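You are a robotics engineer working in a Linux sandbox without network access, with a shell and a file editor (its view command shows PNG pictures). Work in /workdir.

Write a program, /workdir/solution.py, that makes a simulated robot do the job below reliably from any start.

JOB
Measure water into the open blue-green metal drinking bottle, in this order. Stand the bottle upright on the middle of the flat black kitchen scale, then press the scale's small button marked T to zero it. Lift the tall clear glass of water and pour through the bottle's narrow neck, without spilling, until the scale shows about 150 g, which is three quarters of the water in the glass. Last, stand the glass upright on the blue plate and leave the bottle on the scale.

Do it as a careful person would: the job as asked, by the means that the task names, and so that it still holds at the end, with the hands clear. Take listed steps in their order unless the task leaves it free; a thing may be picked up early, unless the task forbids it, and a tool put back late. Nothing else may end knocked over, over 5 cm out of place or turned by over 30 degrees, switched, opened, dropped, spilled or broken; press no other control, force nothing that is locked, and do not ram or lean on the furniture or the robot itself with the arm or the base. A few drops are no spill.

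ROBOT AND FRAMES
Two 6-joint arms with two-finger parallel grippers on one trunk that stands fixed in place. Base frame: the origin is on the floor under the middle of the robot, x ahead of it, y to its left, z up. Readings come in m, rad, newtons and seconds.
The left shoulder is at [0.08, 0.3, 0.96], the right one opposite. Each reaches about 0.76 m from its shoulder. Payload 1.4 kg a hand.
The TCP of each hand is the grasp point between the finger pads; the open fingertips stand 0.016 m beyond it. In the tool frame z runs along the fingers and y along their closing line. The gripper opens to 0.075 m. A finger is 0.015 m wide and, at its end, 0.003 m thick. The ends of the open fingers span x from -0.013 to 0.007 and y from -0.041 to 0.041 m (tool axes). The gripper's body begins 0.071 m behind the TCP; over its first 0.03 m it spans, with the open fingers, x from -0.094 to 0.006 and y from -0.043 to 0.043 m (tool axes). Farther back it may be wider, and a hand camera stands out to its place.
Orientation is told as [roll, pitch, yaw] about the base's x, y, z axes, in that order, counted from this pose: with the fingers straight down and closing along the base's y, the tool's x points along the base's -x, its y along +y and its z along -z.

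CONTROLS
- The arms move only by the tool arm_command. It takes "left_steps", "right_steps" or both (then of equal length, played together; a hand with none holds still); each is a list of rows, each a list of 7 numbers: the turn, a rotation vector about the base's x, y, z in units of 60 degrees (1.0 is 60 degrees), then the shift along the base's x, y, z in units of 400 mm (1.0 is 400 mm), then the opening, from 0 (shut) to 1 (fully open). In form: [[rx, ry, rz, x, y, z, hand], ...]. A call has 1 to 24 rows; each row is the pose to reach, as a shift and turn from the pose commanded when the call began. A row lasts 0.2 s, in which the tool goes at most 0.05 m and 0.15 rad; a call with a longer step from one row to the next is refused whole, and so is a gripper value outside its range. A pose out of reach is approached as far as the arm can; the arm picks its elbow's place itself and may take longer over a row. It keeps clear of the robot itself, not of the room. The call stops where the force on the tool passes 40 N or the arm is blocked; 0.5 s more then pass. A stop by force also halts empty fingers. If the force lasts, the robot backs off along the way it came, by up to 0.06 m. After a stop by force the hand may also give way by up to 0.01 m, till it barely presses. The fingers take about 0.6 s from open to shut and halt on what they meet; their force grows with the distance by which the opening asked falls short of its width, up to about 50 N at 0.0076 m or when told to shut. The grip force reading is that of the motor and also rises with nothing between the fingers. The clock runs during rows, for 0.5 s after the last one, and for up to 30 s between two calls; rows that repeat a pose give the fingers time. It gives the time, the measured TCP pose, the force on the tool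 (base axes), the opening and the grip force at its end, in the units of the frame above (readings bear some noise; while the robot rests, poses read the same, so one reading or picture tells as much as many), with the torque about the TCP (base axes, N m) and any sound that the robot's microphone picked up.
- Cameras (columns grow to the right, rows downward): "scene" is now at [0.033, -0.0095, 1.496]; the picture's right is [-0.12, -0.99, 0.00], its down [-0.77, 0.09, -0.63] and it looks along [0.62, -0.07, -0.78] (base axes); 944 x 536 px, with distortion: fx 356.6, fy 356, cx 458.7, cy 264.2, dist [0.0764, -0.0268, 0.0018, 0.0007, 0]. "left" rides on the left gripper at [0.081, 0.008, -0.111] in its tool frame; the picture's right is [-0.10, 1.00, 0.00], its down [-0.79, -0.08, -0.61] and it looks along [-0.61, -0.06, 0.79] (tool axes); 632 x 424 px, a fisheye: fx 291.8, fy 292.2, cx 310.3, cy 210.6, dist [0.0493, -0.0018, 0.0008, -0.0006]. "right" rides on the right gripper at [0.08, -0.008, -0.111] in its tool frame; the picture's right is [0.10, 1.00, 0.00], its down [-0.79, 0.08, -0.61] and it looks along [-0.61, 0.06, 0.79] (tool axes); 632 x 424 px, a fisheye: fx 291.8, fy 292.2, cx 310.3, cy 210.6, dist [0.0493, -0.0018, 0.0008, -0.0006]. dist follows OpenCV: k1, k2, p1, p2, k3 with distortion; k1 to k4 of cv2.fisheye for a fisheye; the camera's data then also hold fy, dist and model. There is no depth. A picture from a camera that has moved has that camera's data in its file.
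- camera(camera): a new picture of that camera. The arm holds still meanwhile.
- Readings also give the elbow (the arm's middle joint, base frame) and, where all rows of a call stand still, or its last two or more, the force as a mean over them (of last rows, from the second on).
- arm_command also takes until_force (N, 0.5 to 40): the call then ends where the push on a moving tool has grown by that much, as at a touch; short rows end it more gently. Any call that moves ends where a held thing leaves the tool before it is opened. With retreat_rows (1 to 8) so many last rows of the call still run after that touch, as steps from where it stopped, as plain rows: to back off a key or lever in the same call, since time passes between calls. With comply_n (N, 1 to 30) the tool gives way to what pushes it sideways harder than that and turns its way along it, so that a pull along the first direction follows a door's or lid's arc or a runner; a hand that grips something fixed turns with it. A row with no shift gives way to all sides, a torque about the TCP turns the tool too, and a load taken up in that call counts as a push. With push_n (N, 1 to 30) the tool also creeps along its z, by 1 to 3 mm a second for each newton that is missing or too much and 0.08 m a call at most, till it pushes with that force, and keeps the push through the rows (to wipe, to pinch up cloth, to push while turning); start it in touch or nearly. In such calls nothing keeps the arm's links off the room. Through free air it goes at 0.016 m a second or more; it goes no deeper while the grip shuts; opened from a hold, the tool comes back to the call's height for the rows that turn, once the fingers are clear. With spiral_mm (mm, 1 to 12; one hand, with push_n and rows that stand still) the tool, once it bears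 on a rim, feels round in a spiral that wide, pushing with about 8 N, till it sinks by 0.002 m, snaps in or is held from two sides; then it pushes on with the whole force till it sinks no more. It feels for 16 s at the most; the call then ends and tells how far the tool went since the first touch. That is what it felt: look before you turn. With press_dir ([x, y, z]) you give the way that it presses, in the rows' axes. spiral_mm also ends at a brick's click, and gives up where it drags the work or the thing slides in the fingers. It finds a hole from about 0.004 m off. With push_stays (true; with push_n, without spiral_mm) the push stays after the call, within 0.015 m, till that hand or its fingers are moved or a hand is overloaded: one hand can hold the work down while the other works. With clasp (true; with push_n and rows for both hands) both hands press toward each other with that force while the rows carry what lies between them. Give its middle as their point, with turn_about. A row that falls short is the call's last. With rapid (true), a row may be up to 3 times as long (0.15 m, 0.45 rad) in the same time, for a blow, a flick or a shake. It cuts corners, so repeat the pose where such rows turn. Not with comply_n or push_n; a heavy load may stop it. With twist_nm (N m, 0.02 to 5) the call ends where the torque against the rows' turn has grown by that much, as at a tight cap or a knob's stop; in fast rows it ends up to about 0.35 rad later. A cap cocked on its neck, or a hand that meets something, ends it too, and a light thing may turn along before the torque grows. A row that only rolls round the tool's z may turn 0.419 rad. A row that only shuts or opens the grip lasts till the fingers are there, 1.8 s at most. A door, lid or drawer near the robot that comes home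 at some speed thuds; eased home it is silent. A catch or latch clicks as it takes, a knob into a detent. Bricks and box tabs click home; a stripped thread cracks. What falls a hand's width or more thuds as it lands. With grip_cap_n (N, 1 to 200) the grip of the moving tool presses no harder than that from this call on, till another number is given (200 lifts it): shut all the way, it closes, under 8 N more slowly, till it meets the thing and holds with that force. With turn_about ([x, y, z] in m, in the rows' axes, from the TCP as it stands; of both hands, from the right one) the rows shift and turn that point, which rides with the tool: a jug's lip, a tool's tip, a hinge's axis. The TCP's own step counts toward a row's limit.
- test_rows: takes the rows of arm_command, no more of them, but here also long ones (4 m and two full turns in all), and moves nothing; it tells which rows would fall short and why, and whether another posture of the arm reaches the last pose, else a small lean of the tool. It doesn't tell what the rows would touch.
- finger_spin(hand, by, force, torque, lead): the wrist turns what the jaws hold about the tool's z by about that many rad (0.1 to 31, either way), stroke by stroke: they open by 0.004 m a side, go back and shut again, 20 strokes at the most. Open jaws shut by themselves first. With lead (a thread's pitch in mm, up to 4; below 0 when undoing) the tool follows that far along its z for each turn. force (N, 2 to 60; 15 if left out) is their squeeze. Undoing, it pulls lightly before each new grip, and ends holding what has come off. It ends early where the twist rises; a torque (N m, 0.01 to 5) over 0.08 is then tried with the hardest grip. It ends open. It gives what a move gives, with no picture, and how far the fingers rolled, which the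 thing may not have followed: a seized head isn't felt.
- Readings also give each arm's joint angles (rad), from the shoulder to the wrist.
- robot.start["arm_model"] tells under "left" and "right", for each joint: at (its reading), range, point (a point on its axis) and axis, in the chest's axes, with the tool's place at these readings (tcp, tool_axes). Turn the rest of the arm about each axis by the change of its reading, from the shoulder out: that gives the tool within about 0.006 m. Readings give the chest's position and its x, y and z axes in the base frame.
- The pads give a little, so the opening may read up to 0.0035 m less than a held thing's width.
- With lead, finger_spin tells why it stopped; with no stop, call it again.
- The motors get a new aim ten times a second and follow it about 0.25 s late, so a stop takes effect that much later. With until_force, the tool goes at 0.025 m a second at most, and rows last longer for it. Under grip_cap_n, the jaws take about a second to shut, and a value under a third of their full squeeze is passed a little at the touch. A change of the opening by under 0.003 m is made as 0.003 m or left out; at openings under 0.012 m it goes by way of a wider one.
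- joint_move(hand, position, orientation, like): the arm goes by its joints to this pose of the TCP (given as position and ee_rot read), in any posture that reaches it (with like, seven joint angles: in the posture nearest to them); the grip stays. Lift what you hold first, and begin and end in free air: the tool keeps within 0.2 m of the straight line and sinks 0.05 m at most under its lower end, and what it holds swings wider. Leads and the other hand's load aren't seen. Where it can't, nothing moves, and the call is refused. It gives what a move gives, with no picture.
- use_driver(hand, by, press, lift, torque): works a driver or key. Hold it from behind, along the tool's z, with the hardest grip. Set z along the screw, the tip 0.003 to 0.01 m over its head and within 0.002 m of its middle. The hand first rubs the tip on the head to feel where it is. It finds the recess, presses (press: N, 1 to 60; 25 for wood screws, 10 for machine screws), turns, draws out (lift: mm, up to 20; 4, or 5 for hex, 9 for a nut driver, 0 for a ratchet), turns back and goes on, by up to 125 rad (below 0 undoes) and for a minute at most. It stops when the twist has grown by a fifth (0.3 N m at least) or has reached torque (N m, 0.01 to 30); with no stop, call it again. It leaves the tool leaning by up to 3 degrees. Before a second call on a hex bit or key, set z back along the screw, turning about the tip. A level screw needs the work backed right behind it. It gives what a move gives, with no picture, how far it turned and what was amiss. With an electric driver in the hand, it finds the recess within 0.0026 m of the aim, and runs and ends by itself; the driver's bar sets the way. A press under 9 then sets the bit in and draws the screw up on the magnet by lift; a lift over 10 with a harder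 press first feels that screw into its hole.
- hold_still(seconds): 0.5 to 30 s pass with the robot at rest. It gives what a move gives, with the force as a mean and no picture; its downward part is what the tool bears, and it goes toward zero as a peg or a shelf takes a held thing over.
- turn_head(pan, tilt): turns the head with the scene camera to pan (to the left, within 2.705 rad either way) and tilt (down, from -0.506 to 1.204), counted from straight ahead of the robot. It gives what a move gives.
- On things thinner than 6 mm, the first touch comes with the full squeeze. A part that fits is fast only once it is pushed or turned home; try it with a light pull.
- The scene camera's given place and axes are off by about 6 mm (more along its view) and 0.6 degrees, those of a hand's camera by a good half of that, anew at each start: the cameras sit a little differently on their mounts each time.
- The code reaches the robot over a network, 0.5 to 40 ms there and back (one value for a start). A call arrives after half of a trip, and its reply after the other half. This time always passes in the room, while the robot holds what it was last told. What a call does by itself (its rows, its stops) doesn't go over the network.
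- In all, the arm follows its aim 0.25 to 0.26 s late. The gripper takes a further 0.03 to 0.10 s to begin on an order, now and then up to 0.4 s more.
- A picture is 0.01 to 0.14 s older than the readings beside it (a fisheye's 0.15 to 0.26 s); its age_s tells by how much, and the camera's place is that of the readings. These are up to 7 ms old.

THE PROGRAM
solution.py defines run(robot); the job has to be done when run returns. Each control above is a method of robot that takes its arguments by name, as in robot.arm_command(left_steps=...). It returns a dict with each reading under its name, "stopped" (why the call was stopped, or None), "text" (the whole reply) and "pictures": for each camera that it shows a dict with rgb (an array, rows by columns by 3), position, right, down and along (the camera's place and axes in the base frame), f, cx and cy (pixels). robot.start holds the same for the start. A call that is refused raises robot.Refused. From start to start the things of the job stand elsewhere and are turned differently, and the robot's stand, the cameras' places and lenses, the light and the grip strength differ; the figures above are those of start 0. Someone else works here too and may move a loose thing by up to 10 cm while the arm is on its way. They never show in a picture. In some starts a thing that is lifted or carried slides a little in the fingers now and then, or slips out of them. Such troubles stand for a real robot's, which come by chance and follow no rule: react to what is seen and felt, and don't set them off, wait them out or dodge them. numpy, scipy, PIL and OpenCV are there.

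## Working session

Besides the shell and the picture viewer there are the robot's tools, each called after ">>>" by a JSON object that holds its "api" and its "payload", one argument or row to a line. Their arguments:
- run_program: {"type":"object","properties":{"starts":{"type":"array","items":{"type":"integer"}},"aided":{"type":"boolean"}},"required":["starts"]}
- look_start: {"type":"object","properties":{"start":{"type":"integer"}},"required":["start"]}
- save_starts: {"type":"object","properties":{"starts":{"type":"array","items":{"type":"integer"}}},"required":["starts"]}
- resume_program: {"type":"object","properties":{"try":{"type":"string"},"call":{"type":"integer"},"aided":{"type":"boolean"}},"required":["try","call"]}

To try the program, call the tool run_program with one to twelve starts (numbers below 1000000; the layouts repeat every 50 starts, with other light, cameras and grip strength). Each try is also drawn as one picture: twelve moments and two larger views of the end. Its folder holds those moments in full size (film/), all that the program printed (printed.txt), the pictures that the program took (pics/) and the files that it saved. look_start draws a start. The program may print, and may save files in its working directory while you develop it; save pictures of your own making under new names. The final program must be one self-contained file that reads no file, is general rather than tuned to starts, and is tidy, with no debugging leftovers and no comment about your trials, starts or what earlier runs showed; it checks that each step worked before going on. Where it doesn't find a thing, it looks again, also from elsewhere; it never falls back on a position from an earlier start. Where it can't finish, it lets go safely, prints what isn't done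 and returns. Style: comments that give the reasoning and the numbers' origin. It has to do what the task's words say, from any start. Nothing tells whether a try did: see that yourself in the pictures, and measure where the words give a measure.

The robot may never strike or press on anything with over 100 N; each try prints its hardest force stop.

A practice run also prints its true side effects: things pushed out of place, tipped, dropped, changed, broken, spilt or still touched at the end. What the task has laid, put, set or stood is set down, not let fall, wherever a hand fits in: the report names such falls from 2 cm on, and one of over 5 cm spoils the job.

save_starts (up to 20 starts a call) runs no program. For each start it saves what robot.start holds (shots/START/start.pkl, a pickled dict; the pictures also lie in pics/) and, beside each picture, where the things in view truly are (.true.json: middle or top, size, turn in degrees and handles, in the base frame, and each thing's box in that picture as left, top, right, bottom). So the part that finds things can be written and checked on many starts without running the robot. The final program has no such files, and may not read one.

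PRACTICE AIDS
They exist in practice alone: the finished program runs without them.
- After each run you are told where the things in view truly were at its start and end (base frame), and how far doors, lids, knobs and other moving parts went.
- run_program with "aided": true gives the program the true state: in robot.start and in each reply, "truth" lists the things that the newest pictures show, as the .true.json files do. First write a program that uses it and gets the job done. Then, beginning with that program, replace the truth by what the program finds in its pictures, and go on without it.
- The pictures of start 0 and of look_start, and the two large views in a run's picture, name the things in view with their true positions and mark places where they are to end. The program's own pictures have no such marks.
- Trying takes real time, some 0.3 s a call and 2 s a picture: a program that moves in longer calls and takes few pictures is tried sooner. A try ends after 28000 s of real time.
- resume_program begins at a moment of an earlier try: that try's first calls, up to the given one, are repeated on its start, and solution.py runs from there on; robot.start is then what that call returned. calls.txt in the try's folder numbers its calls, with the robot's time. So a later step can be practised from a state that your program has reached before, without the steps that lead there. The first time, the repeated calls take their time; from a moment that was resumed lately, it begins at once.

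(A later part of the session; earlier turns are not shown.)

>>> {"api": "run_program", "payload": {
  "starts": [89,83,56,61,80,76,70,82,52,58,54,85],
  "aided": true
}}

```text
start 89: the program ran to its end; ended at 242 s after 270 calls; force stops 0; side effects: none; picture: runs/028_start89/film.png
truly, at the start (base frame, m): drinking bottle middle [0.435, 0.123, 1.007], turned 168.0 degrees; kitchen scale pan top [0.548, -0.05, 0.928], turned -90.0 degrees; kitchen scale tare button middle [0.444, -0.105, 0.929], slid to -0.0 (shut 0.0, open 0.002); tall glass middle [0.355, -0.161, 0.985], turned 20.0 degrees; side plate middle [0.655, -0.24, 0.92], turned -90.0 degrees; dishwasher power button middle [0.327, 0.188, 0.771], slid to -0.0 (shut 0.0, open 0.002); dishwasher program dial middle [0.318, 0.128, 0.777], turned to 0.0 degrees (shut 0.0, open 240.0); steel scourer middle [0.53, -0.4, 0.926]; mug middle [0.45, -0.718, 0.957], turned -90.0 degrees; dish brush middle [0.62, -0.52, 0.93], turned -90.0 degrees; side plate middle [0.685, 0.21, 0.92], turned -90.0 degrees; tumbler middle [0.41, -0.82, 0.956], turned -90.0 degrees; dishwasher start button middle [0.327, -0.152, 0.771], slid to -0.0 (shut 0.0, open 0.002); top drawer middle [0.536, -0.61, 0.778], slid to 0.0 (shut 0.0, open 0.475); kitchen scale middle [0.53, -0.05, 0.919], turned -90.0 degrees
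truly, at the end (base frame, m): drinking bottle middle [0.548, -0.047, 1.025], turned 158.0 degrees; kitchen scale pan top [0.548, -0.05, 0.928], turned -90.0 degrees; kitchen scale tare button middle [0.444, -0.105, 0.929], slid to -0.0 (shut 0.0, open 0.002); tall glass middle [0.653, -0.242, 0.991], turned 2.0 degrees; side plate middle [0.655, -0.24, 0.92], turned -90.0 degrees; steel scourer middle [0.53, -0.4, 0.926]; dishwasher power button middle [0.327, 0.188, 0.771], slid to -0.0 (shut 0.0, open 0.002); dishwasher program dial middle [0.318, 0.128, 0.777], turned to 0.0 degrees (shut 0.0, open 240.0); mug middle [0.45, -0.718, 0.957], turned -90.0 degrees; dishwasher start button middle [0.327, -0.152, 0.771], slid to -0.0 (shut 0.0, open 0.002); dish brush middle [0.62, -0.52, 0.93], turned -90.0 degrees
truly, parts that move: kitchen scale tare button slides from 0 (shut) to 2 (open) mm: -0 at the start, -0 to 0.8 on the way, -0 at the end; dishwasher power button slides from 0 (shut) to 2 (open) mm: -0 at the start, -0 to -0 on the way, -0 at the end; dishwasher program dial turns from 0 (shut) to 240 (open) degrees: 0 at the start, 0 to 0 on the way, 0 at the end; dishwasher start button slides from 0 (shut) to 2 (open) mm: -0 at the start, -0 to -0 on the way, -0 at the end; top drawer slides from 0 (shut) to 475 (open) mm: 0 at the start, 0 to 0 on the way, 0 at the end; wall cupboard light button slides from 0 (shut) to 2 (open) mm: -0 at the start, -0 to -0 on the way, -0 at the end
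Done: the scale shows 154 g.
calls 271 wall 1520 began 17:18:25 ended 17:44:24

start 83: the program ran to its end; ended at 249 s after 274 calls; force stops 0; side effects: none; picture: runs/028_start83/film.png
truly, at the start (base frame, m): drinking bottle middle [0.534, 0.17, 1.007], turned 82.0 degrees; kitchen scale pan top [0.548, 0.0, 0.928], turned -90.0 degrees; kitchen scale tare button middle [0.444, -0.055, 0.929], slid to -0.0 (shut 0.0, open 0.002); tall glass middle [0.354, -0.19, 0.985], turned -9.0 degrees; side plate middle [0.655, -0.19, 0.92], turned -90.0 degrees; dishwasher power button middle [0.327, 0.238, 0.771], slid to -0.0 (shut 0.0, open 0.002); dishwasher program dial middle [0.318, 0.178, 0.777], turned to 0.0 degrees (shut 0.0, open 240.0); mug middle [0.45, -0.668, 0.957], turned -90.0 degrees; steel scourer middle [0.53, -0.35, 0.926]; tumbler middle [0.41, -0.77, 0.956], turned -90.0 degrees; kitchen scale middle [0.53, 0.0, 0.919], turned -90.0 degrees; dish brush middle [0.62, -0.47, 0.93], turned -90.0 degrees; side plate middle [0.685, 0.26, 0.92], turned -90.0 degrees; top drawer middle [0.536, -0.56, 0.778], slid to 0.0 (shut 0.0, open 0.475); dishwasher start button middle [0.327, -0.102, 0.771], slid to -0.0 (shut 0.0, open 0.002)
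truly, at the end (base frame, m): drinking bottle middle [0.553, 0.007, 1.025], turned 68.0 degrees; kitchen scale pan top [0.548, 0.0, 0.928], turned -90.0 degrees; kitchen scale tare button middle [0.444, -0.055, 0.929], slid to -0.0 (shut 0.0, open 0.002); tall glass middle [0.661, -0.185, 0.991], turned -18.0 degrees; side plate middle [0.655, -0.19, 0.92], turned -90.0 degrees; steel scourer middle [0.53, -0.35, 0.926]; dishwasher power button middle [0.327, 0.238, 0.771], slid to -0.0 (shut 0.0, open 0.002); mug middle [0.45, -0.668, 0.957], turned -90.0 degrees; dishwasher program dial middle [0.318, 0.178, 0.777], turned to 0.0 degrees (shut 0.0, open 240.0); dish brush middle [0.62, -0.47, 0.93], turned -90.0 degrees; dishwasher start button middle [0.327, -0.102, 0.771], slid to -0.0 (shut 0.0, open 0.002); tumbler middle [0.41, -0.77, 0.956], turned -90.0 degrees
truly, parts that move: kitchen scale tare button slides from 0 (shut) to 2 (open) mm: -0 at the start, -0 to 2 on the way, -0 at the end; dishwasher power button slides from 0 (shut) to 2 (open) mm: -0 at the start, -0 to -0 on the way, -0 at the end; dishwasher program dial turns from 0 (shut) to 240 (open) degrees: 0 at the start, 0 to 0 on the way, 0 at the end; top drawer slides from 0 (shut) to 475 (open) mm: 0 at the start, 0 to 0 on the way, 0 at the end; dishwasher start button slides from 0 (shut) to 2 (open) mm: -0 at the start, -0 to -0 on the way, -0 at the end; wall cupboard light button slides from 0 (shut) to 2 (open) mm: -0 at the start, -0 to -0 on the way, -0 at the end
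Done: the scale shows 146 g.
calls 275 wall 1579 began 17:16:26 ended 17:43:21

start 56: the program ran to its end; ended at 243 s after 272 calls; force stops 0; side effects: none; picture: runs/028_start56/film.png
truly, at the start (base frame, m): drinking bottle middle [0.458, 0.122, 1.007], turned -105.0 degrees; kitchen scale pan top [0.548, -0.05, 0.928], turned -90.0 degrees; kitchen scale tare button middle [0.444, -0.105, 0.929], slid to -0.0 (shut 0.0, open 0.002); tall glass middle [0.37, -0.244, 0.985], turned 129.0 degrees; side plate middle [0.655, -0.24, 0.92], turned -90.0 degrees; dishwasher power button middle [0.327, 0.188, 0.771], slid to -0.0 (shut 0.0, open 0.002); dishwasher program dial middle [0.318, 0.128, 0.777], turned to 0.0 degrees (shut 0.0, open 240.0); steel scourer middle [0.53, -0.4, 0.926]; mug middle [0.45, -0.718, 0.957], turned -90.0 degrees; tumbler middle [0.41, -0.82, 0.956], turned -90.0 degrees; side plate middle [0.685, 0.21, 0.92], turned -90.0 degrees; dish brush middle [0.62, -0.52, 0.93], turned -90.0 degrees; dishwasher start button middle [0.327, -0.152, 0.771], slid to -0.0 (shut 0.0, open 0.002); top drawer middle [0.536, -0.61, 0.778], slid to 0.0 (shut 0.0, open 0.475); kitchen scale middle [0.53, -0.05, 0.919], turned -90.0 degrees
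truly, at the end (base frame, m): drinking bottle middle [0.548, -0.053, 1.025], turned -112.0 degrees; kitchen scale pan top [0.548, -0.05, 0.928], turned -90.0 degrees; kitchen scale tare button middle [0.444, -0.105, 0.929], slid to -0.0 (shut 0.0, open 0.002); tall glass middle [0.656, -0.241, 0.991], turned 126.0 degrees; side plate middle [0.655, -0.24, 0.92], turned -90.0 degrees; steel scourer middle [0.53, -0.4, 0.926]; dishwasher power button middle [0.327, 0.188, 0.771], slid to -0.0 (shut 0.0, open 0.002); dishwasher program dial middle [0.318, 0.128, 0.777], turned to 0.0 degrees (shut 0.0, open 240.0); mug middle [0.45, -0.718, 0.957], turned -90.0 degrees; dishwasher start button middle [0.327, -0.152, 0.771], slid to -0.0 (shut 0.0, open 0.002); dish brush middle [0.62, -0.52, 0.93], turned -90.0 degrees
truly, parts that move: kitchen scale tare button slides from 0 (shut) to 2 (open) mm: -0 at the start, -0 to 0.9 on the way, -0 at the end; dishwasher power button slides from 0 (shut) to 2 (open) mm: -0 at the start, -0 to -0 on the way, -0 at the end; dishwasher program dial turns from 0 (shut) to 240 (open) degrees: 0 at the start, 0 to 0 on the way, 0 at the end; dishwasher start button slides from 0 (shut) to 2 (open) mm: -0 at the start, -0 to -0 on the way, -0 at the end; top drawer slides from 0 (shut) to 475 (open) mm: 0 at the start, 0 to 0 on the way, 0 at the end; wall cupboard light button slides from 0 (shut) to 2 (open) mm: -0 at the start, -0 to -0 on the way, -0 at the end
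Done: the scale shows 149 g.
calls 273 wall 1513 began 17:17:24 ended 17:43:13

start 61: the program ran to its end; ended at 247 s after 274 calls; force stops 0; side effects: none; picture: runs/028_start61/film.png
truly, at the start (base frame, m): drinking bottle middle [0.444, 0.243, 1.007], turned 105.0 degrees; kitchen scale pan top [0.548, -0.05, 0.928], turned -90.0 degrees; kitchen scale tare button middle [0.444, -0.105, 0.929], slid to -0.0 (shut 0.0, open 0.002); tall glass middle [0.387, -0.282, 0.985], turned -107.0 degrees; side plate middle [0.655, -0.24, 0.92], turned -90.0 degrees; dishwasher power button middle [0.327, 0.188, 0.771], slid to -0.0 (shut 0.0, open 0.002); dishwasher program dial middle [0.318, 0.128, 0.777], turned to 0.0 degrees (shut 0.0, open 240.0); steel scourer middle [0.53, -0.4, 0.926]; mug middle [0.45, -0.718, 0.957], turned -90.0 degrees; dish brush middle [0.62, -0.52, 0.93], turned -90.0 degrees; side plate middle [0.685, 0.21, 0.92], turned -90.0 degrees; tumbler middle [0.41, -0.82, 0.956], turned -90.0 degrees; dishwasher start button middle [0.327, -0.152, 0.771], slid to -0.0 (shut 0.0, open 0.002); top drawer middle [0.536, -0.61, 0.778], slid to 0.0 (shut 0.0, open 0.475); kitchen scale middle [0.53, -0.05, 0.919], turned -90.0 degrees
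truly, at the end (base frame, m): drinking bottle middle [0.551, -0.049, 1.025], turned 78.0 degrees; kitchen scale pan top [0.548, -0.05, 0.928], turned -90.0 degrees; kitchen scale tare button middle [0.444, -0.105, 0.929], slid to -0.0 (shut 0.0, open 0.002); tall glass middle [0.66, -0.238, 0.991], turned -101.0 degrees; side plate middle [0.655, -0.24, 0.92], turned -90.0 degrees; steel scourer middle [0.53, -0.4, 0.926]; dishwasher power button middle [0.327, 0.188, 0.771], slid to -0.0 (shut 0.0, open 0.002); dishwasher program dial middle [0.318, 0.128, 0.777], turned to 0.0 degrees (shut 0.0, open 240.0); mug middle [0.45, -0.718, 0.957], turned -90.0 degrees; dishwasher start button middle [0.327, -0.152, 0.771], slid to -0.0 (shut 0.0, open 0.002); dish brush middle [0.62, -0.52, 0.93], turned -90.0 degrees
truly, parts that move: kitchen scale tare button slides from 0 (shut) to 2 (open) mm: -0 at the start, -0 to 2 on the way, -0 at the end; dishwasher power button slides from 0 (shut) to 2 (open) mm: -0 at the start, -0 to -0 on the way, -0 at the end; dishwasher program dial turns from 0 (shut) to 240 (open) degrees: 0 at the start, 0 to 0 on the way, 0 at the end; dishwasher start button slides from 0 (shut) to 2 (open) mm: -0 at the start, -0 to -0 on the way, -0 at the end; top drawer slides from 0 (shut) to 475 (open) mm: 0 at the start, 0 to 0 on the way, 0 at the end; wall cupboard light button slides from 0 (shut) to 2 (open) mm: -0 at the start, -0 to -0 on the way, -0 at the end
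Done: the scale shows 153 g.
calls 275 wall 1640 began 17:16:26 ended 17:44:24

start 80: the program ran to its end; ended at 263 s after 293 calls; force stops 0; side effects: spilled 5 ml or g; something was spilt; picture: runs/028_start80/film.png
truly, at the start (base frame, m): drinking bottle middle [0.553, 0.277, 1.007], turned -116.0 degrees; kitchen scale pan top [0.698, 0.05, 0.928], turned -90.0 degrees; kitchen scale tare button middle [0.594, -0.005, 0.929], slid to -0.0 (shut 0.0, open 0.002); tall glass middle [0.63, -0.193, 0.985], turned 33.0 degrees; side plate middle [0.805, -0.14, 0.92], turned -90.0 degrees; dishwasher power button middle [0.477, 0.288, 0.771], slid to -0.0 (shut 0.0, open 0.002); dishwasher program dial middle [0.468, 0.228, 0.777], turned to 0.0 degrees (shut 0.0, open 240.0); dishwasher start button middle [0.477, -0.052, 0.771], slid to -0.0 (shut 0.0, open 0.002); steel scourer middle [0.68, -0.3, 0.926]; mug middle [0.6, -0.618, 0.957], turned -90.0 degrees; top drawer middle [0.686, -0.51, 0.778], slid to 0.0 (shut 0.0, open 0.475); dish brush middle [0.77, -0.42, 0.93], turned -90.0 degrees; teaspoon middle [0.8, -0.27, 0.917], turned -5.0 degrees; second drawer middle [0.686, -0.51, 0.634], slid to 0.0 (shut 0.0, open 0.475)
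truly, at the end (base frame, m): drinking bottle middle [0.682, 0.044, 1.025], turned -136.0 degrees; kitchen scale pan top [0.698, 0.05, 0.928], turned -90.0 degrees; kitchen scale tare button middle [0.594, -0.005, 0.929], slid to -0.0 (shut 0.0, open 0.002); tall glass middle [0.772, -0.148, 0.991], turned 36.0 degrees; side plate middle [0.805, -0.14, 0.92], turned -90.0 degrees; dishwasher power button middle [0.477, 0.288, 0.771], slid to -0.0 (shut 0.0, open 0.002); dishwasher program dial middle [0.468, 0.228, 0.777], turned to 0.0 degrees (shut 0.0, open 240.0); mug middle [0.6, -0.618, 0.957], turned -90.0 degrees
truly, parts that move: kitchen scale tare button slides from 0 (shut) to 2 (open) mm: -0 at the start, -0 to 0.2 on the way, -0 at the end; dishwasher power button slides from 0 (shut) to 2 (open) mm: -0 at the start, -0 to -0 on the way, -0 at the end; dishwasher program dial turns from 0 (shut) to 240 (open) degrees: 0 at the start, 0 to 0 on the way, 0 at the end; dishwasher start button slides from 0 (shut) to 2 (open) mm: -0 at the start, -0 to -0 on the way, -0 at the end; top drawer slides from 0 (shut) to 475 (open) mm: 0 at the start, 0 to 0 on the way, 0 at the end; second drawer slides from 0 (shut) to 475 (open) mm: 0 at the start, 0 to 0 on the way, 0 at the end; wall cupboard light button slides from 0 (shut) to 2 (open) mm: -0 at the start, -0 to -0 on the way, -0 at the end
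Done: the scale shows 152 g.
calls 294 wall 1740 began 17:18:25 ended 17:48:06

start 76: the program ran to its end; ended at 244 s after 262 calls; force stops 0; side effects: none; picture: runs/028_start76/film.png
truly, at the start (base frame, m): drinking bottle middle [0.605, 0.224, 1.007], turned 90.0 degrees; kitchen scale pan top [0.698, 0.05, 0.928], turned -90.0 degrees; kitchen scale tare button middle [0.594, -0.005, 0.929], slid to -0.0 (shut 0.0, open 0.002); tall glass middle [0.584, -0.128, 0.985], turned 93.0 degrees; side plate middle [0.805, -0.14, 0.92], turned -90.0 degrees; dishwasher power button middle [0.477, 0.288, 0.771], slid to -0.0 (shut 0.0, open 0.002); dishwasher program dial middle [0.468, 0.228, 0.777], turned to 0.0 degrees (shut 0.0, open 240.0); steel scourer middle [0.68, -0.3, 0.926]; dishwasher start button middle [0.477, -0.052, 0.771], slid to -0.0 (shut 0.0, open 0.002); mug middle [0.6, -0.618, 0.957], turned -90.0 degrees; top drawer middle [0.686, -0.51, 0.778], slid to 0.0 (shut 0.0, open 0.475); kitchen scale middle [0.68, 0.05, 0.919], turned -90.0 degrees; dish brush middle [0.77, -0.42, 0.93], turned -90.0 degrees; teaspoon middle [0.8, -0.27, 0.917], turned -5.0 degrees; second drawer middle [0.686, -0.51, 0.634], slid to 0.0 (shut 0.0, open 0.475); side plate middle [0.835, 0.31, 0.92], turned -90.0 degrees
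truly, at the end (base frame, m): drinking bottle middle [0.68, 0.043, 1.025], turned 76.0 degrees; kitchen scale pan top [0.698, 0.05, 0.928], turned -90.0 degrees; kitchen scale tare button middle [0.594, -0.005, 0.929], slid to -0.0 (shut 0.0, open 0.002); tall glass middle [0.777, -0.148, 0.991], turned 87.0 degrees; side plate middle [0.805, -0.14, 0.92], turned -90.0 degrees; dishwasher power button middle [0.477, 0.288, 0.771], slid to -0.0 (shut 0.0, open 0.002); dishwasher program dial middle [0.468, 0.228, 0.777], turned to 0.0 degrees (shut 0.0, open 240.0); mug middle [0.6, -0.618, 0.957], turned -90.0 degrees
truly, parts that move: kitchen scale tare button slides from 0 (shut) to 2 (open) mm: -0 at the start, -0 to 0.9 on the way, -0 at the end; dishwasher power button slides from 0 (shut) to 2 (open) mm: -0 at the start, -0 to -0 on the way, -0 at the end; dishwasher program dial turns from 0 (shut) to 240 (open) degrees: 0 at the start, 0 to 0 on the way, 0 at the end; dishwasher start button slides from 0 (shut) to 2 (open) mm: -0 at the start, -0 to -0 on the way, -0 at the end; top drawer slides from 0 (shut) to 475 (open) mm: 0 at the start, 0 to 0 on the way, 0 at the end; second drawer slides from 0 (shut) to 475 (open) mm: 0 at the start, 0 to 0 on the way, 0 at the end; wall cupboard light button slides from 0 (shut) to 2 (open) mm: -0 at the start, -0 to -0 on the way, -0 at the end
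Done: the scale shows 146 g.
calls 263 wall 1594 began 17:18:25 ended 17:45:38

start 70: the program ran to its end; ended at 242 s after 259 calls; force stops 0; side effects: none; picture: runs/028_start70/film.png
truly, at the start (base frame, m): drinking bottle middle [0.543, 0.246, 1.007], turned 140.0 degrees; kitchen scale pan top [0.698, 0.05, 0.928], turned -90.0 degrees; kitchen scale tare button middle [0.594, -0.005, 0.929], slid to -0.0 (shut 0.0, open 0.002); tall glass middle [0.579, -0.205, 0.985], turned 71.0 degrees; side plate middle [0.805, -0.14, 0.92], turned -90.0 degrees; dishwasher power button middle [0.477, 0.288, 0.771], slid to -0.0 (shut 0.0, open 0.002); dishwasher program dial middle [0.468, 0.228, 0.777], turned to 0.0 degrees (shut 0.0, open 240.0); steel scourer middle [0.68, -0.3, 0.926]; dishwasher start button middle [0.477, -0.052, 0.771], slid to -0.0 (shut 0.0, open 0.002); mug middle [0.6, -0.618, 0.957], turned -90.0 degrees; top drawer middle [0.686, -0.51, 0.778], slid to 0.0 (shut 0.0, open 0.475); dish brush middle [0.77, -0.42, 0.93], turned -90.0 degrees; teaspoon middle [0.8, -0.27, 0.917], turned -5.0 degrees; second drawer middle [0.686, -0.51, 0.634], slid to 0.0 (shut 0.0, open 0.475)
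truly, at the end (base frame, m): drinking bottle middle [0.683, 0.047, 1.025], turned 124.0 degrees; kitchen scale pan top [0.698, 0.05, 0.928], turned -90.0 degrees; kitchen scale tare button middle [0.594, -0.005, 0.929], slid to -0.0 (shut 0.0, open 0.002); tall glass middle [0.783, -0.144, 0.991], turned 73.0 degrees; side plate middle [0.805, -0.14, 0.92], turned -90.0 degrees; dishwasher power button middle [0.477, 0.288, 0.771], slid to -0.0 (shut 0.0, open 0.002); dishwasher program dial middle [0.468, 0.228, 0.777], turned to 0.0 degrees (shut 0.0, open 240.0); mug middle [0.6, -0.618, 0.957], turned -90.0 degrees
truly, parts that move: kitchen scale tare button slides from 0 (shut) to 2 (open) mm: -0 at the start, -0 to 1.2 on the way, -0 at the end; dishwasher power button slides from 0 (shut) to 2 (open) mm: -0 at the start, -0 to -0 on the way, -0 at the end; dishwasher program dial turns from 0 (shut) to 240 (open) degrees: 0 at the start, 0 to 0 on the way, 0 at the end; dishwasher start button slides from 0 (shut) to 2 (open) mm: -0 at the start, -0 to -0 on the way, -0 at the end; top drawer slides from 0 (shut) to 475 (open) mm: 0 at the start, 0 to 0 on the way, 0 at the end; second drawer slides from 0 (shut) to 475 (open) mm: 0 at the start, 0 to 0 on the way, 0 at the end; wall cupboard light button slides from 0 (shut) to 2 (open) mm: -0 at the start, -0 to -0 on the way, -0 at the end
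Done: the scale shows 149 g.
calls 260 wall 1607 began 17:16:27 ended 17:43:51

start 82: the program ran to its end; ended at 237 s after 259 calls; force stops 0; side effects: none; picture: runs/028_start82/film.png
truly, at the start (base frame, m): drinking bottle middle [0.553, 0.201, 1.007], turned -30.0 degrees; kitchen scale pan top [0.698, -0.05, 0.928], turned -90.0 degrees; kitchen scale tare button middle [0.594, -0.105, 0.929], slid to -0.0 (shut 0.0, open 0.002); tall glass middle [0.558, -0.227, 0.985], turned -162.0 degrees; side plate middle [0.805, -0.24, 0.92], turned -90.0 degrees; dishwasher power button middle [0.477, 0.188, 0.771], slid to -0.0 (shut 0.0, open 0.002); dishwasher start button middle [0.477, -0.152, 0.771], slid to -0.0 (shut 0.0, open 0.002); dishwasher program dial middle [0.468, 0.128, 0.777], turned to 0.0 degrees (shut 0.0, open 240.0); steel scourer middle [0.68, -0.4, 0.926]; kitchen scale middle [0.68, -0.05, 0.919], turned -90.0 degrees; teaspoon middle [0.8, -0.37, 0.917], turned -5.0 degrees; top drawer middle [0.686, -0.61, 0.778], slid to 0.0 (shut 0.0, open 0.475); dish brush middle [0.77, -0.52, 0.93], turned -90.0 degrees
truly, at the end (base frame, m): drinking bottle middle [0.687, -0.037, 1.025], turned -47.0 degrees; kitchen scale pan top [0.698, -0.05, 0.928], turned -90.0 degrees; kitchen scale tare button middle [0.594, -0.105, 0.929], slid to -0.0 (shut 0.0, open 0.002); tall glass middle [0.797, -0.239, 0.991], turned -166.0 degrees; side plate middle [0.805, -0.24, 0.92], turned -90.0 degrees; dishwasher power button middle [0.477, 0.188, 0.771], slid to -0.0 (shut 0.0, open 0.002); dishwasher start button middle [0.477, -0.152, 0.771], slid to -0.0 (shut 0.0, open 0.002)
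truly, parts that move: kitchen scale tare button slides from 0 (shut) to 2 (open) mm: -0 at the start, -0 to 0.8 on the way, -0 at the end; dishwasher power button slides from 0 (shut) to 2 (open) mm: -0 at the start, -0 to -0 on the way, -0 at the end; dishwasher start button slides from 0 (shut) to 2 (open) mm: -0 at the start, -0 to -0 on the way, -0 at the end; dishwasher program dial turns from 0 (shut) to 240 (open) degrees: 0 at the start, 0 to 0 on the way, 0 at the end; top drawer slides from 0 (shut) to 475 (open) mm: 0 at the start, 0 to 0 on the way, 0 at the end; wall cupboard light button slides from 0 (shut) to 2 (open) mm: -0 at the start, -0 to -0 on the way, -0 at the end
Done: the scale shows 152 g.
calls 260 wall 1531 began 17:17:25 ended 17:43:32

start 52: the program ran to its end; ended at 299 s after 302 calls; force stops 0; side effects: none; picture: runs/028_start52/film.png
truly, at the start (base frame, m): drinking bottle middle [0.514, 0.194, 1.007], turned 92.0 degrees; kitchen scale pan top [0.598, -0.05, 0.928], turned -90.0 degrees; kitchen scale tare button middle [0.494, -0.105, 0.929], slid to -0.0 (shut 0.0, open 0.002); tall glass middle [0.435, -0.269, 0.985], turned 23.0 degrees; side plate middle [0.705, -0.24, 0.92], turned -90.0 degrees; dishwasher power button middle [0.377, 0.188, 0.771], slid to -0.0 (shut 0.0, open 0.002); dishwasher program dial middle [0.368, 0.128, 0.777], turned to 0.0 degrees (shut 0.0, open 240.0); dishwasher start button middle [0.377, -0.152, 0.771], slid to -0.0 (shut 0.0, open 0.002); steel scourer middle [0.58, -0.4, 0.926]; top drawer middle [0.586, -0.61, 0.778], slid to 0.0 (shut 0.0, open 0.475); mug middle [0.5, -0.718, 0.957], turned -90.0 degrees; kitchen scale middle [0.58, -0.05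, 0.919], turned -90.0 degrees; dish brush middle [0.67, -0.52, 0.93], turned -90.0 degrees; teaspoon middle [0.7, -0.37, 0.917], turned -5.0 degrees; side plate middle [0.735, 0.21, 0.92], turned -90.0 degrees; second drawer middle [0.586, -0.61, 0.634], slid to 0.0 (shut 0.0, open 0.475)
truly, at the end (base frame, m): drinking bottle middle [0.6, -0.047, 1.025], turned 72.0 degrees; kitchen scale pan top [0.598, -0.05, 0.928], turned -90.0 degrees; kitchen scale tare button middle [0.494, -0.105, 0.929], slid to -0.0 (shut 0.0, open 0.002); tall glass middle [0.706, -0.241, 0.991], turned 23.0 degrees; side plate middle [0.705, -0.24, 0.92], turned -90.0 degrees; steel scourer middle [0.58, -0.4, 0.926]; dishwasher power button middle [0.377, 0.188, 0.771], slid to -0.0 (shut 0.0, open 0.002); dishwasher program dial middle [0.368, 0.128, 0.777], turned to 0.0 degrees (shut 0.0, open 240.0); dishwasher start button middle [0.377, -0.152, 0.771], slid to -0.0 (shut 0.0, open 0.002); mug middle [0.5, -0.718, 0.957], turned -90.0 degrees
truly, parts that move: kitchen scale tare button slides from 0 (shut) to 2 (open) mm: -0 at the start, -0 to 0.6 on the way, -0 at the end; dishwasher power button slides from 0 (shut) to 2 (open) mm: -0 at the start, -0 to -0 on the way, -0 at the end; dishwasher program dial turns from 0 (shut) to 240 (open) degrees: 0 at the start, 0 to 0 on the way, 0 at the end; dishwasher start button slides from 0 (shut) to 2 (open) mm: -0 at the start, -0 to -0 on the way, -0 at the end; top drawer slides from 0 (shut) to 475 (open) mm: 0 at the start, 0 to 0 on the way, 0 at the end; second drawer slides from 0 (shut) to 475 (open) mm: 0 at the start, 0 to 0 on the way, 0 at the end; wall cupboard light button slides from 0 (shut) to 2 (open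) mm: -0 at the start, -0 to -0 on the way, -0 at the end
Trouble faked bottle
Trouble faked scale
Trouble: the bottle was moved.
Trouble faked glass
Trouble faked plate
Trouble: the glass was moved.
Done: the scale shows 146 g.
calls 303 wall 1597 began 17:18:21 ended 17:45:39

start 58: the program ran to its end; ended at 237 s after 264 calls; force stops 0; side effects: none; picture: runs/028_start58/film.png
truly, at the start (base frame, m): drinking bottle middle [0.506, 0.231, 1.007], turned 157.0 degrees; kitchen scale pan top [0.548, 0.0, 0.928], turned -90.0 degrees; kitchen scale tare button middle [0.444, -0.055, 0.929], slid to -0.0 (shut 0.0, open 0.002); tall glass middle [0.42, -0.259, 0.985], turned 112.0 degrees; side plate middle [0.655, -0.19, 0.92], turned -90.0 degrees; dishwasher power button middle [0.327, 0.238, 0.771], slid to -0.0 (shut 0.0, open 0.002); dishwasher program dial middle [0.318, 0.178, 0.777], turned to 0.0 degrees (shut 0.0, open 240.0); mug middle [0.45, -0.668, 0.957], turned -90.0 degrees; steel scourer middle [0.53, -0.35, 0.926]; tumbler middle [0.41, -0.77, 0.956], turned -90.0 degrees; kitchen scale middle [0.53, 0.0, 0.919], turned -90.0 degrees; dish brush middle [0.62, -0.47, 0.93], turned -90.0 degrees; side plate middle [0.685, 0.26, 0.92], turned -90.0 degrees; top drawer middle [0.536, -0.56, 0.778], slid to 0.0 (shut 0.0, open 0.475)
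truly, at the end (base frame, m): drinking bottle middle [0.552, -0.001, 1.025], turned 134.0 degrees; kitchen scale pan top [0.548, 0.0, 0.928], turned -90.0 degrees; kitchen scale tare button middle [0.444, -0.055, 0.929], slid to -0.0 (shut 0.0, open 0.002); tall glass middle [0.658, -0.191, 0.991], turned 114.0 degrees; side plate middle [0.655, -0.19, 0.92], turned -90.0 degrees; steel scourer middle [0.53, -0.35, 0.926]; dishwasher power button middle [0.327, 0.238, 0.771], slid to -0.0 (shut 0.0, open 0.002); mug middle [0.45, -0.668, 0.957], turned -90.0 degrees; dishwasher program dial middle [0.318, 0.178, 0.777], turned to 0.0 degrees (shut 0.0, open 240.0); dish brush middle [0.62, -0.47, 0.93], turned -90.0 degrees; dishwasher start button middle [0.327, -0.102, 0.771], slid to -0.0 (shut 0.0, open 0.002); tumbler middle [0.41, -0.77, 0.956], turned -90.0 degrees
truly, parts that move: kitchen scale tare button slides from 0 (shut) to 2 (open) mm: -0 at the start, -0 to 2 on the way, -0 at the end; dishwasher power button slides from 0 (shut) to 2 (open) mm: -0 at the start, -0 to -0 on the way, -0 at the end; dishwasher program dial turns from 0 (shut) to 240 (open) degrees: 0 at the start, 0 to 0 on the way, 0 at the end; top drawer slides from 0 (shut) to 475 (open) mm: 0 at the start, 0 to 0 on the way, 0 at the end; dishwasher start button slides from 0 (shut) to 2 (open) mm: -0 at the start, -0 to -0 on the way, -0 at the end; wall cupboard light button slides from 0 (shut) to 2 (open) mm: -0 at the start, -0 to -0 on the way, -0 at the end
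Trouble faked scale
Trouble faked plate
Done: the scale shows 146 g.
calls 265 wall 1457 began 17:17:24 ended 17:42:17

start 54: the program ran to its end; ended at 253 s after 268 calls; force stops 0; side effects: none; picture: runs/028_start54/film.png
truly, at the start (base frame, m): drinking bottle middle [0.565, 0.119, 1.007], turned 145.0 degrees; kitchen scale pan top [0.598, -0.1, 0.928], turned -90.0 degrees; kitchen scale tare button middle [0.494, -0.155, 0.929], slid to -0.0 (shut 0.0, open 0.002); tall glass middle [0.41, -0.287, 0.985], turned -51.0 degrees; side plate middle [0.705, -0.29, 0.92], turned -90.0 degrees; dishwasher power button middle [0.377, 0.138, 0.771], slid to -0.0 (shut 0.0, open 0.002); dishwasher program dial middle [0.368, 0.078, 0.777], turned to 0.0 degrees (shut 0.0, open 240.0); dishwasher start button middle [0.377, -0.202, 0.771], slid to -0.0 (shut 0.0, open 0.002); steel scourer middle [0.58, -0.45, 0.926]; kitchen scale middle [0.58, -0.1, 0.919], turned -90.0 degrees; top drawer middle [0.586, -0.66, 0.778], slid to 0.0 (shut 0.0, open 0.475); teaspoon middle [0.7, -0.42, 0.917], turned -5.0 degrees; dish brush middle [0.67, -0.57, 0.93], turned -90.0 degrees; mug middle [0.5, -0.768, 0.957], turned -90.0 degrees; side plate middle [0.735, 0.16, 0.92], turned -90.0 degrees
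truly, at the end (base frame, m): drinking bottle middle [0.601, -0.102, 1.025], turned 128.0 degrees; kitchen scale pan top [0.598, -0.1, 0.928], turned -90.0 degrees; kitchen scale tare button middle [0.494, -0.155, 0.929], slid to -0.0 (shut 0.0, open 0.002); tall glass middle [0.708, -0.291, 0.991], turned -52.0 degrees; side plate middle [0.705, -0.29, 0.92], turned -90.0 degrees; steel scourer middle [0.58, -0.45, 0.926]; dishwasher start button middle [0.377, -0.202, 0.771], slid to -0.0 (shut 0.0, open 0.002); dishwasher power button middle [0.377, 0.138, 0.771], slid to -0.0 (shut 0.0, open 0.002); dishwasher program dial middle [0.368, 0.078, 0.777], turned to 0.0 degrees (shut 0.0, open 240.0)
truly, parts that move: kitchen scale tare button slides from 0 (shut) to 2 (open) mm: -0 at the start, -0 to -0 on the way, -0 at the end; dishwasher power button slides from 0 (shut) to 2 (open) mm: -0 at the start, -0 to -0 on the way, -0 at the end; dishwasher program dial turns from 0 (shut) to 240 (open) degrees: 0 at the start, 0 to 0 on the way, 0 at the end; dishwasher start button slides from 0 (shut) to 2 (open) mm: -0 at the start, -0 to -0 on the way, -0 at the end; top drawer slides from 0 (shut) to 475 (open) mm: 0 at the start, 0 to 0 on the way, 0 at the end; wall cupboard light button slides from 0 (shut) to 2 (open) mm: -0 at the start, -0 to -0 on the way, -0 at the end
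Done: the scale shows 148 g.
calls 269 wall 1553 began 17:17:21 ended 17:43:50

start 85: the program ran to its end; ended at 247 s after 270 calls; force stops 0; side effects: none; picture: runs/028_start85/film.png
truly, at the start (base frame, m): drinking bottle middle [0.553, 0.272, 1.007], turned 79.0 degrees; kitchen scale pan top [0.598, 0.0, 0.928], turned -90.0 degrees; kitchen scale tare button middle [0.494, -0.055, 0.929], slid to -0.0 (shut 0.0, open 0.002); tall glass middle [0.391, -0.189, 0.985], turned -26.0 degrees; side plate middle [0.705, -0.19, 0.92], turned -90.0 degrees; dishwasher power button middle [0.377, 0.238, 0.771], slid to -0.0 (shut 0.0, open 0.002); dishwasher program dial middle [0.368, 0.178, 0.777], turned to 0.0 degrees (shut 0.0, open 240.0); steel scourer middle [0.58, -0.35, 0.926]; dishwasher start button middle [0.377, -0.102, 0.771], slid to -0.0 (shut 0.0, open 0.002); mug middle [0.5, -0.668, 0.957], turned -90.0 degrees; top drawer middle [0.586, -0.56, 0.778], slid to 0.0 (shut 0.0, open 0.475); kitchen scale middle [0.58, 0.0, 0.919], turned -90.0 degrees; dish brush middle [0.67, -0.47, 0.93], turned -90.0 degrees; second drawer middle [0.586, -0.56, 0.634], slid to 0.0 (shut 0.0, open 0.475); teaspoon middle [0.7, -0.32, 0.917], turned -5.0 degrees; tumbler middle [0.46, -0.77, 0.956], turned -90.0 degrees
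truly, at the end (base frame, m): drinking bottle middle [0.598, -0.001, 1.025], turned 49.0 degrees; kitchen scale pan top [0.598, 0.0, 0.928], turned -90.0 degrees; kitchen scale tare button middle [0.494, -0.055, 0.929], slid to -0.0 (shut 0.0, open 0.002); tall glass middle [0.71, -0.188, 0.991], turned -36.0 degrees; side plate middle [0.705, -0.19, 0.92], turned -90.0 degrees; steel scourer middle [0.58, -0.35, 0.926]; dishwasher power button middle [0.377, 0.238, 0.771], slid to -0.0 (shut 0.0, open 0.002); mug middle [0.5, -0.668, 0.957], turned -90.0 degrees; dishwasher program dial middle [0.368, 0.178, 0.777], turned to 0.0 degrees (shut 0.0, open 240.0); dishwasher start button middle [0.377, -0.102, 0.771], slid to -0.0 (shut 0.0, open 0.002)
truly, parts that move: kitchen scale tare button slides from 0 (shut) to 2 (open) mm: -0 at the start, -0 to 0.2 on the way, -0 at the end; dishwasher power button slides from 0 (shut) to 2 (open) mm: -0 at the start, -0 to -0 on the way, -0 at the end; dishwasher program dial turns from 0 (shut) to 240 (open) degrees: 0 at the start, 0 to 0 on the way, 0 at the end; dishwasher start button slides from 0 (shut) to 2 (open) mm: -0 at the start, -0 to -0 on the way, -0 at the end; top drawer slides from 0 (shut) to 475 (open) mm: 0 at the start, 0 to 0 on the way, 0 at the end; second drawer slides from 0 (shut) to 475 (open) mm: 0 at the start, 0 to 0 on the way, 0 at the end; wall cupboard light button slides from 0 (shut) to 2 (open) mm: -0 at the start, -0 to -0 on the way, -0 at the end
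Done: the scale shows 150 g.
calls 271 wall 1660 began 17:16:26 ended 17:44:45
```

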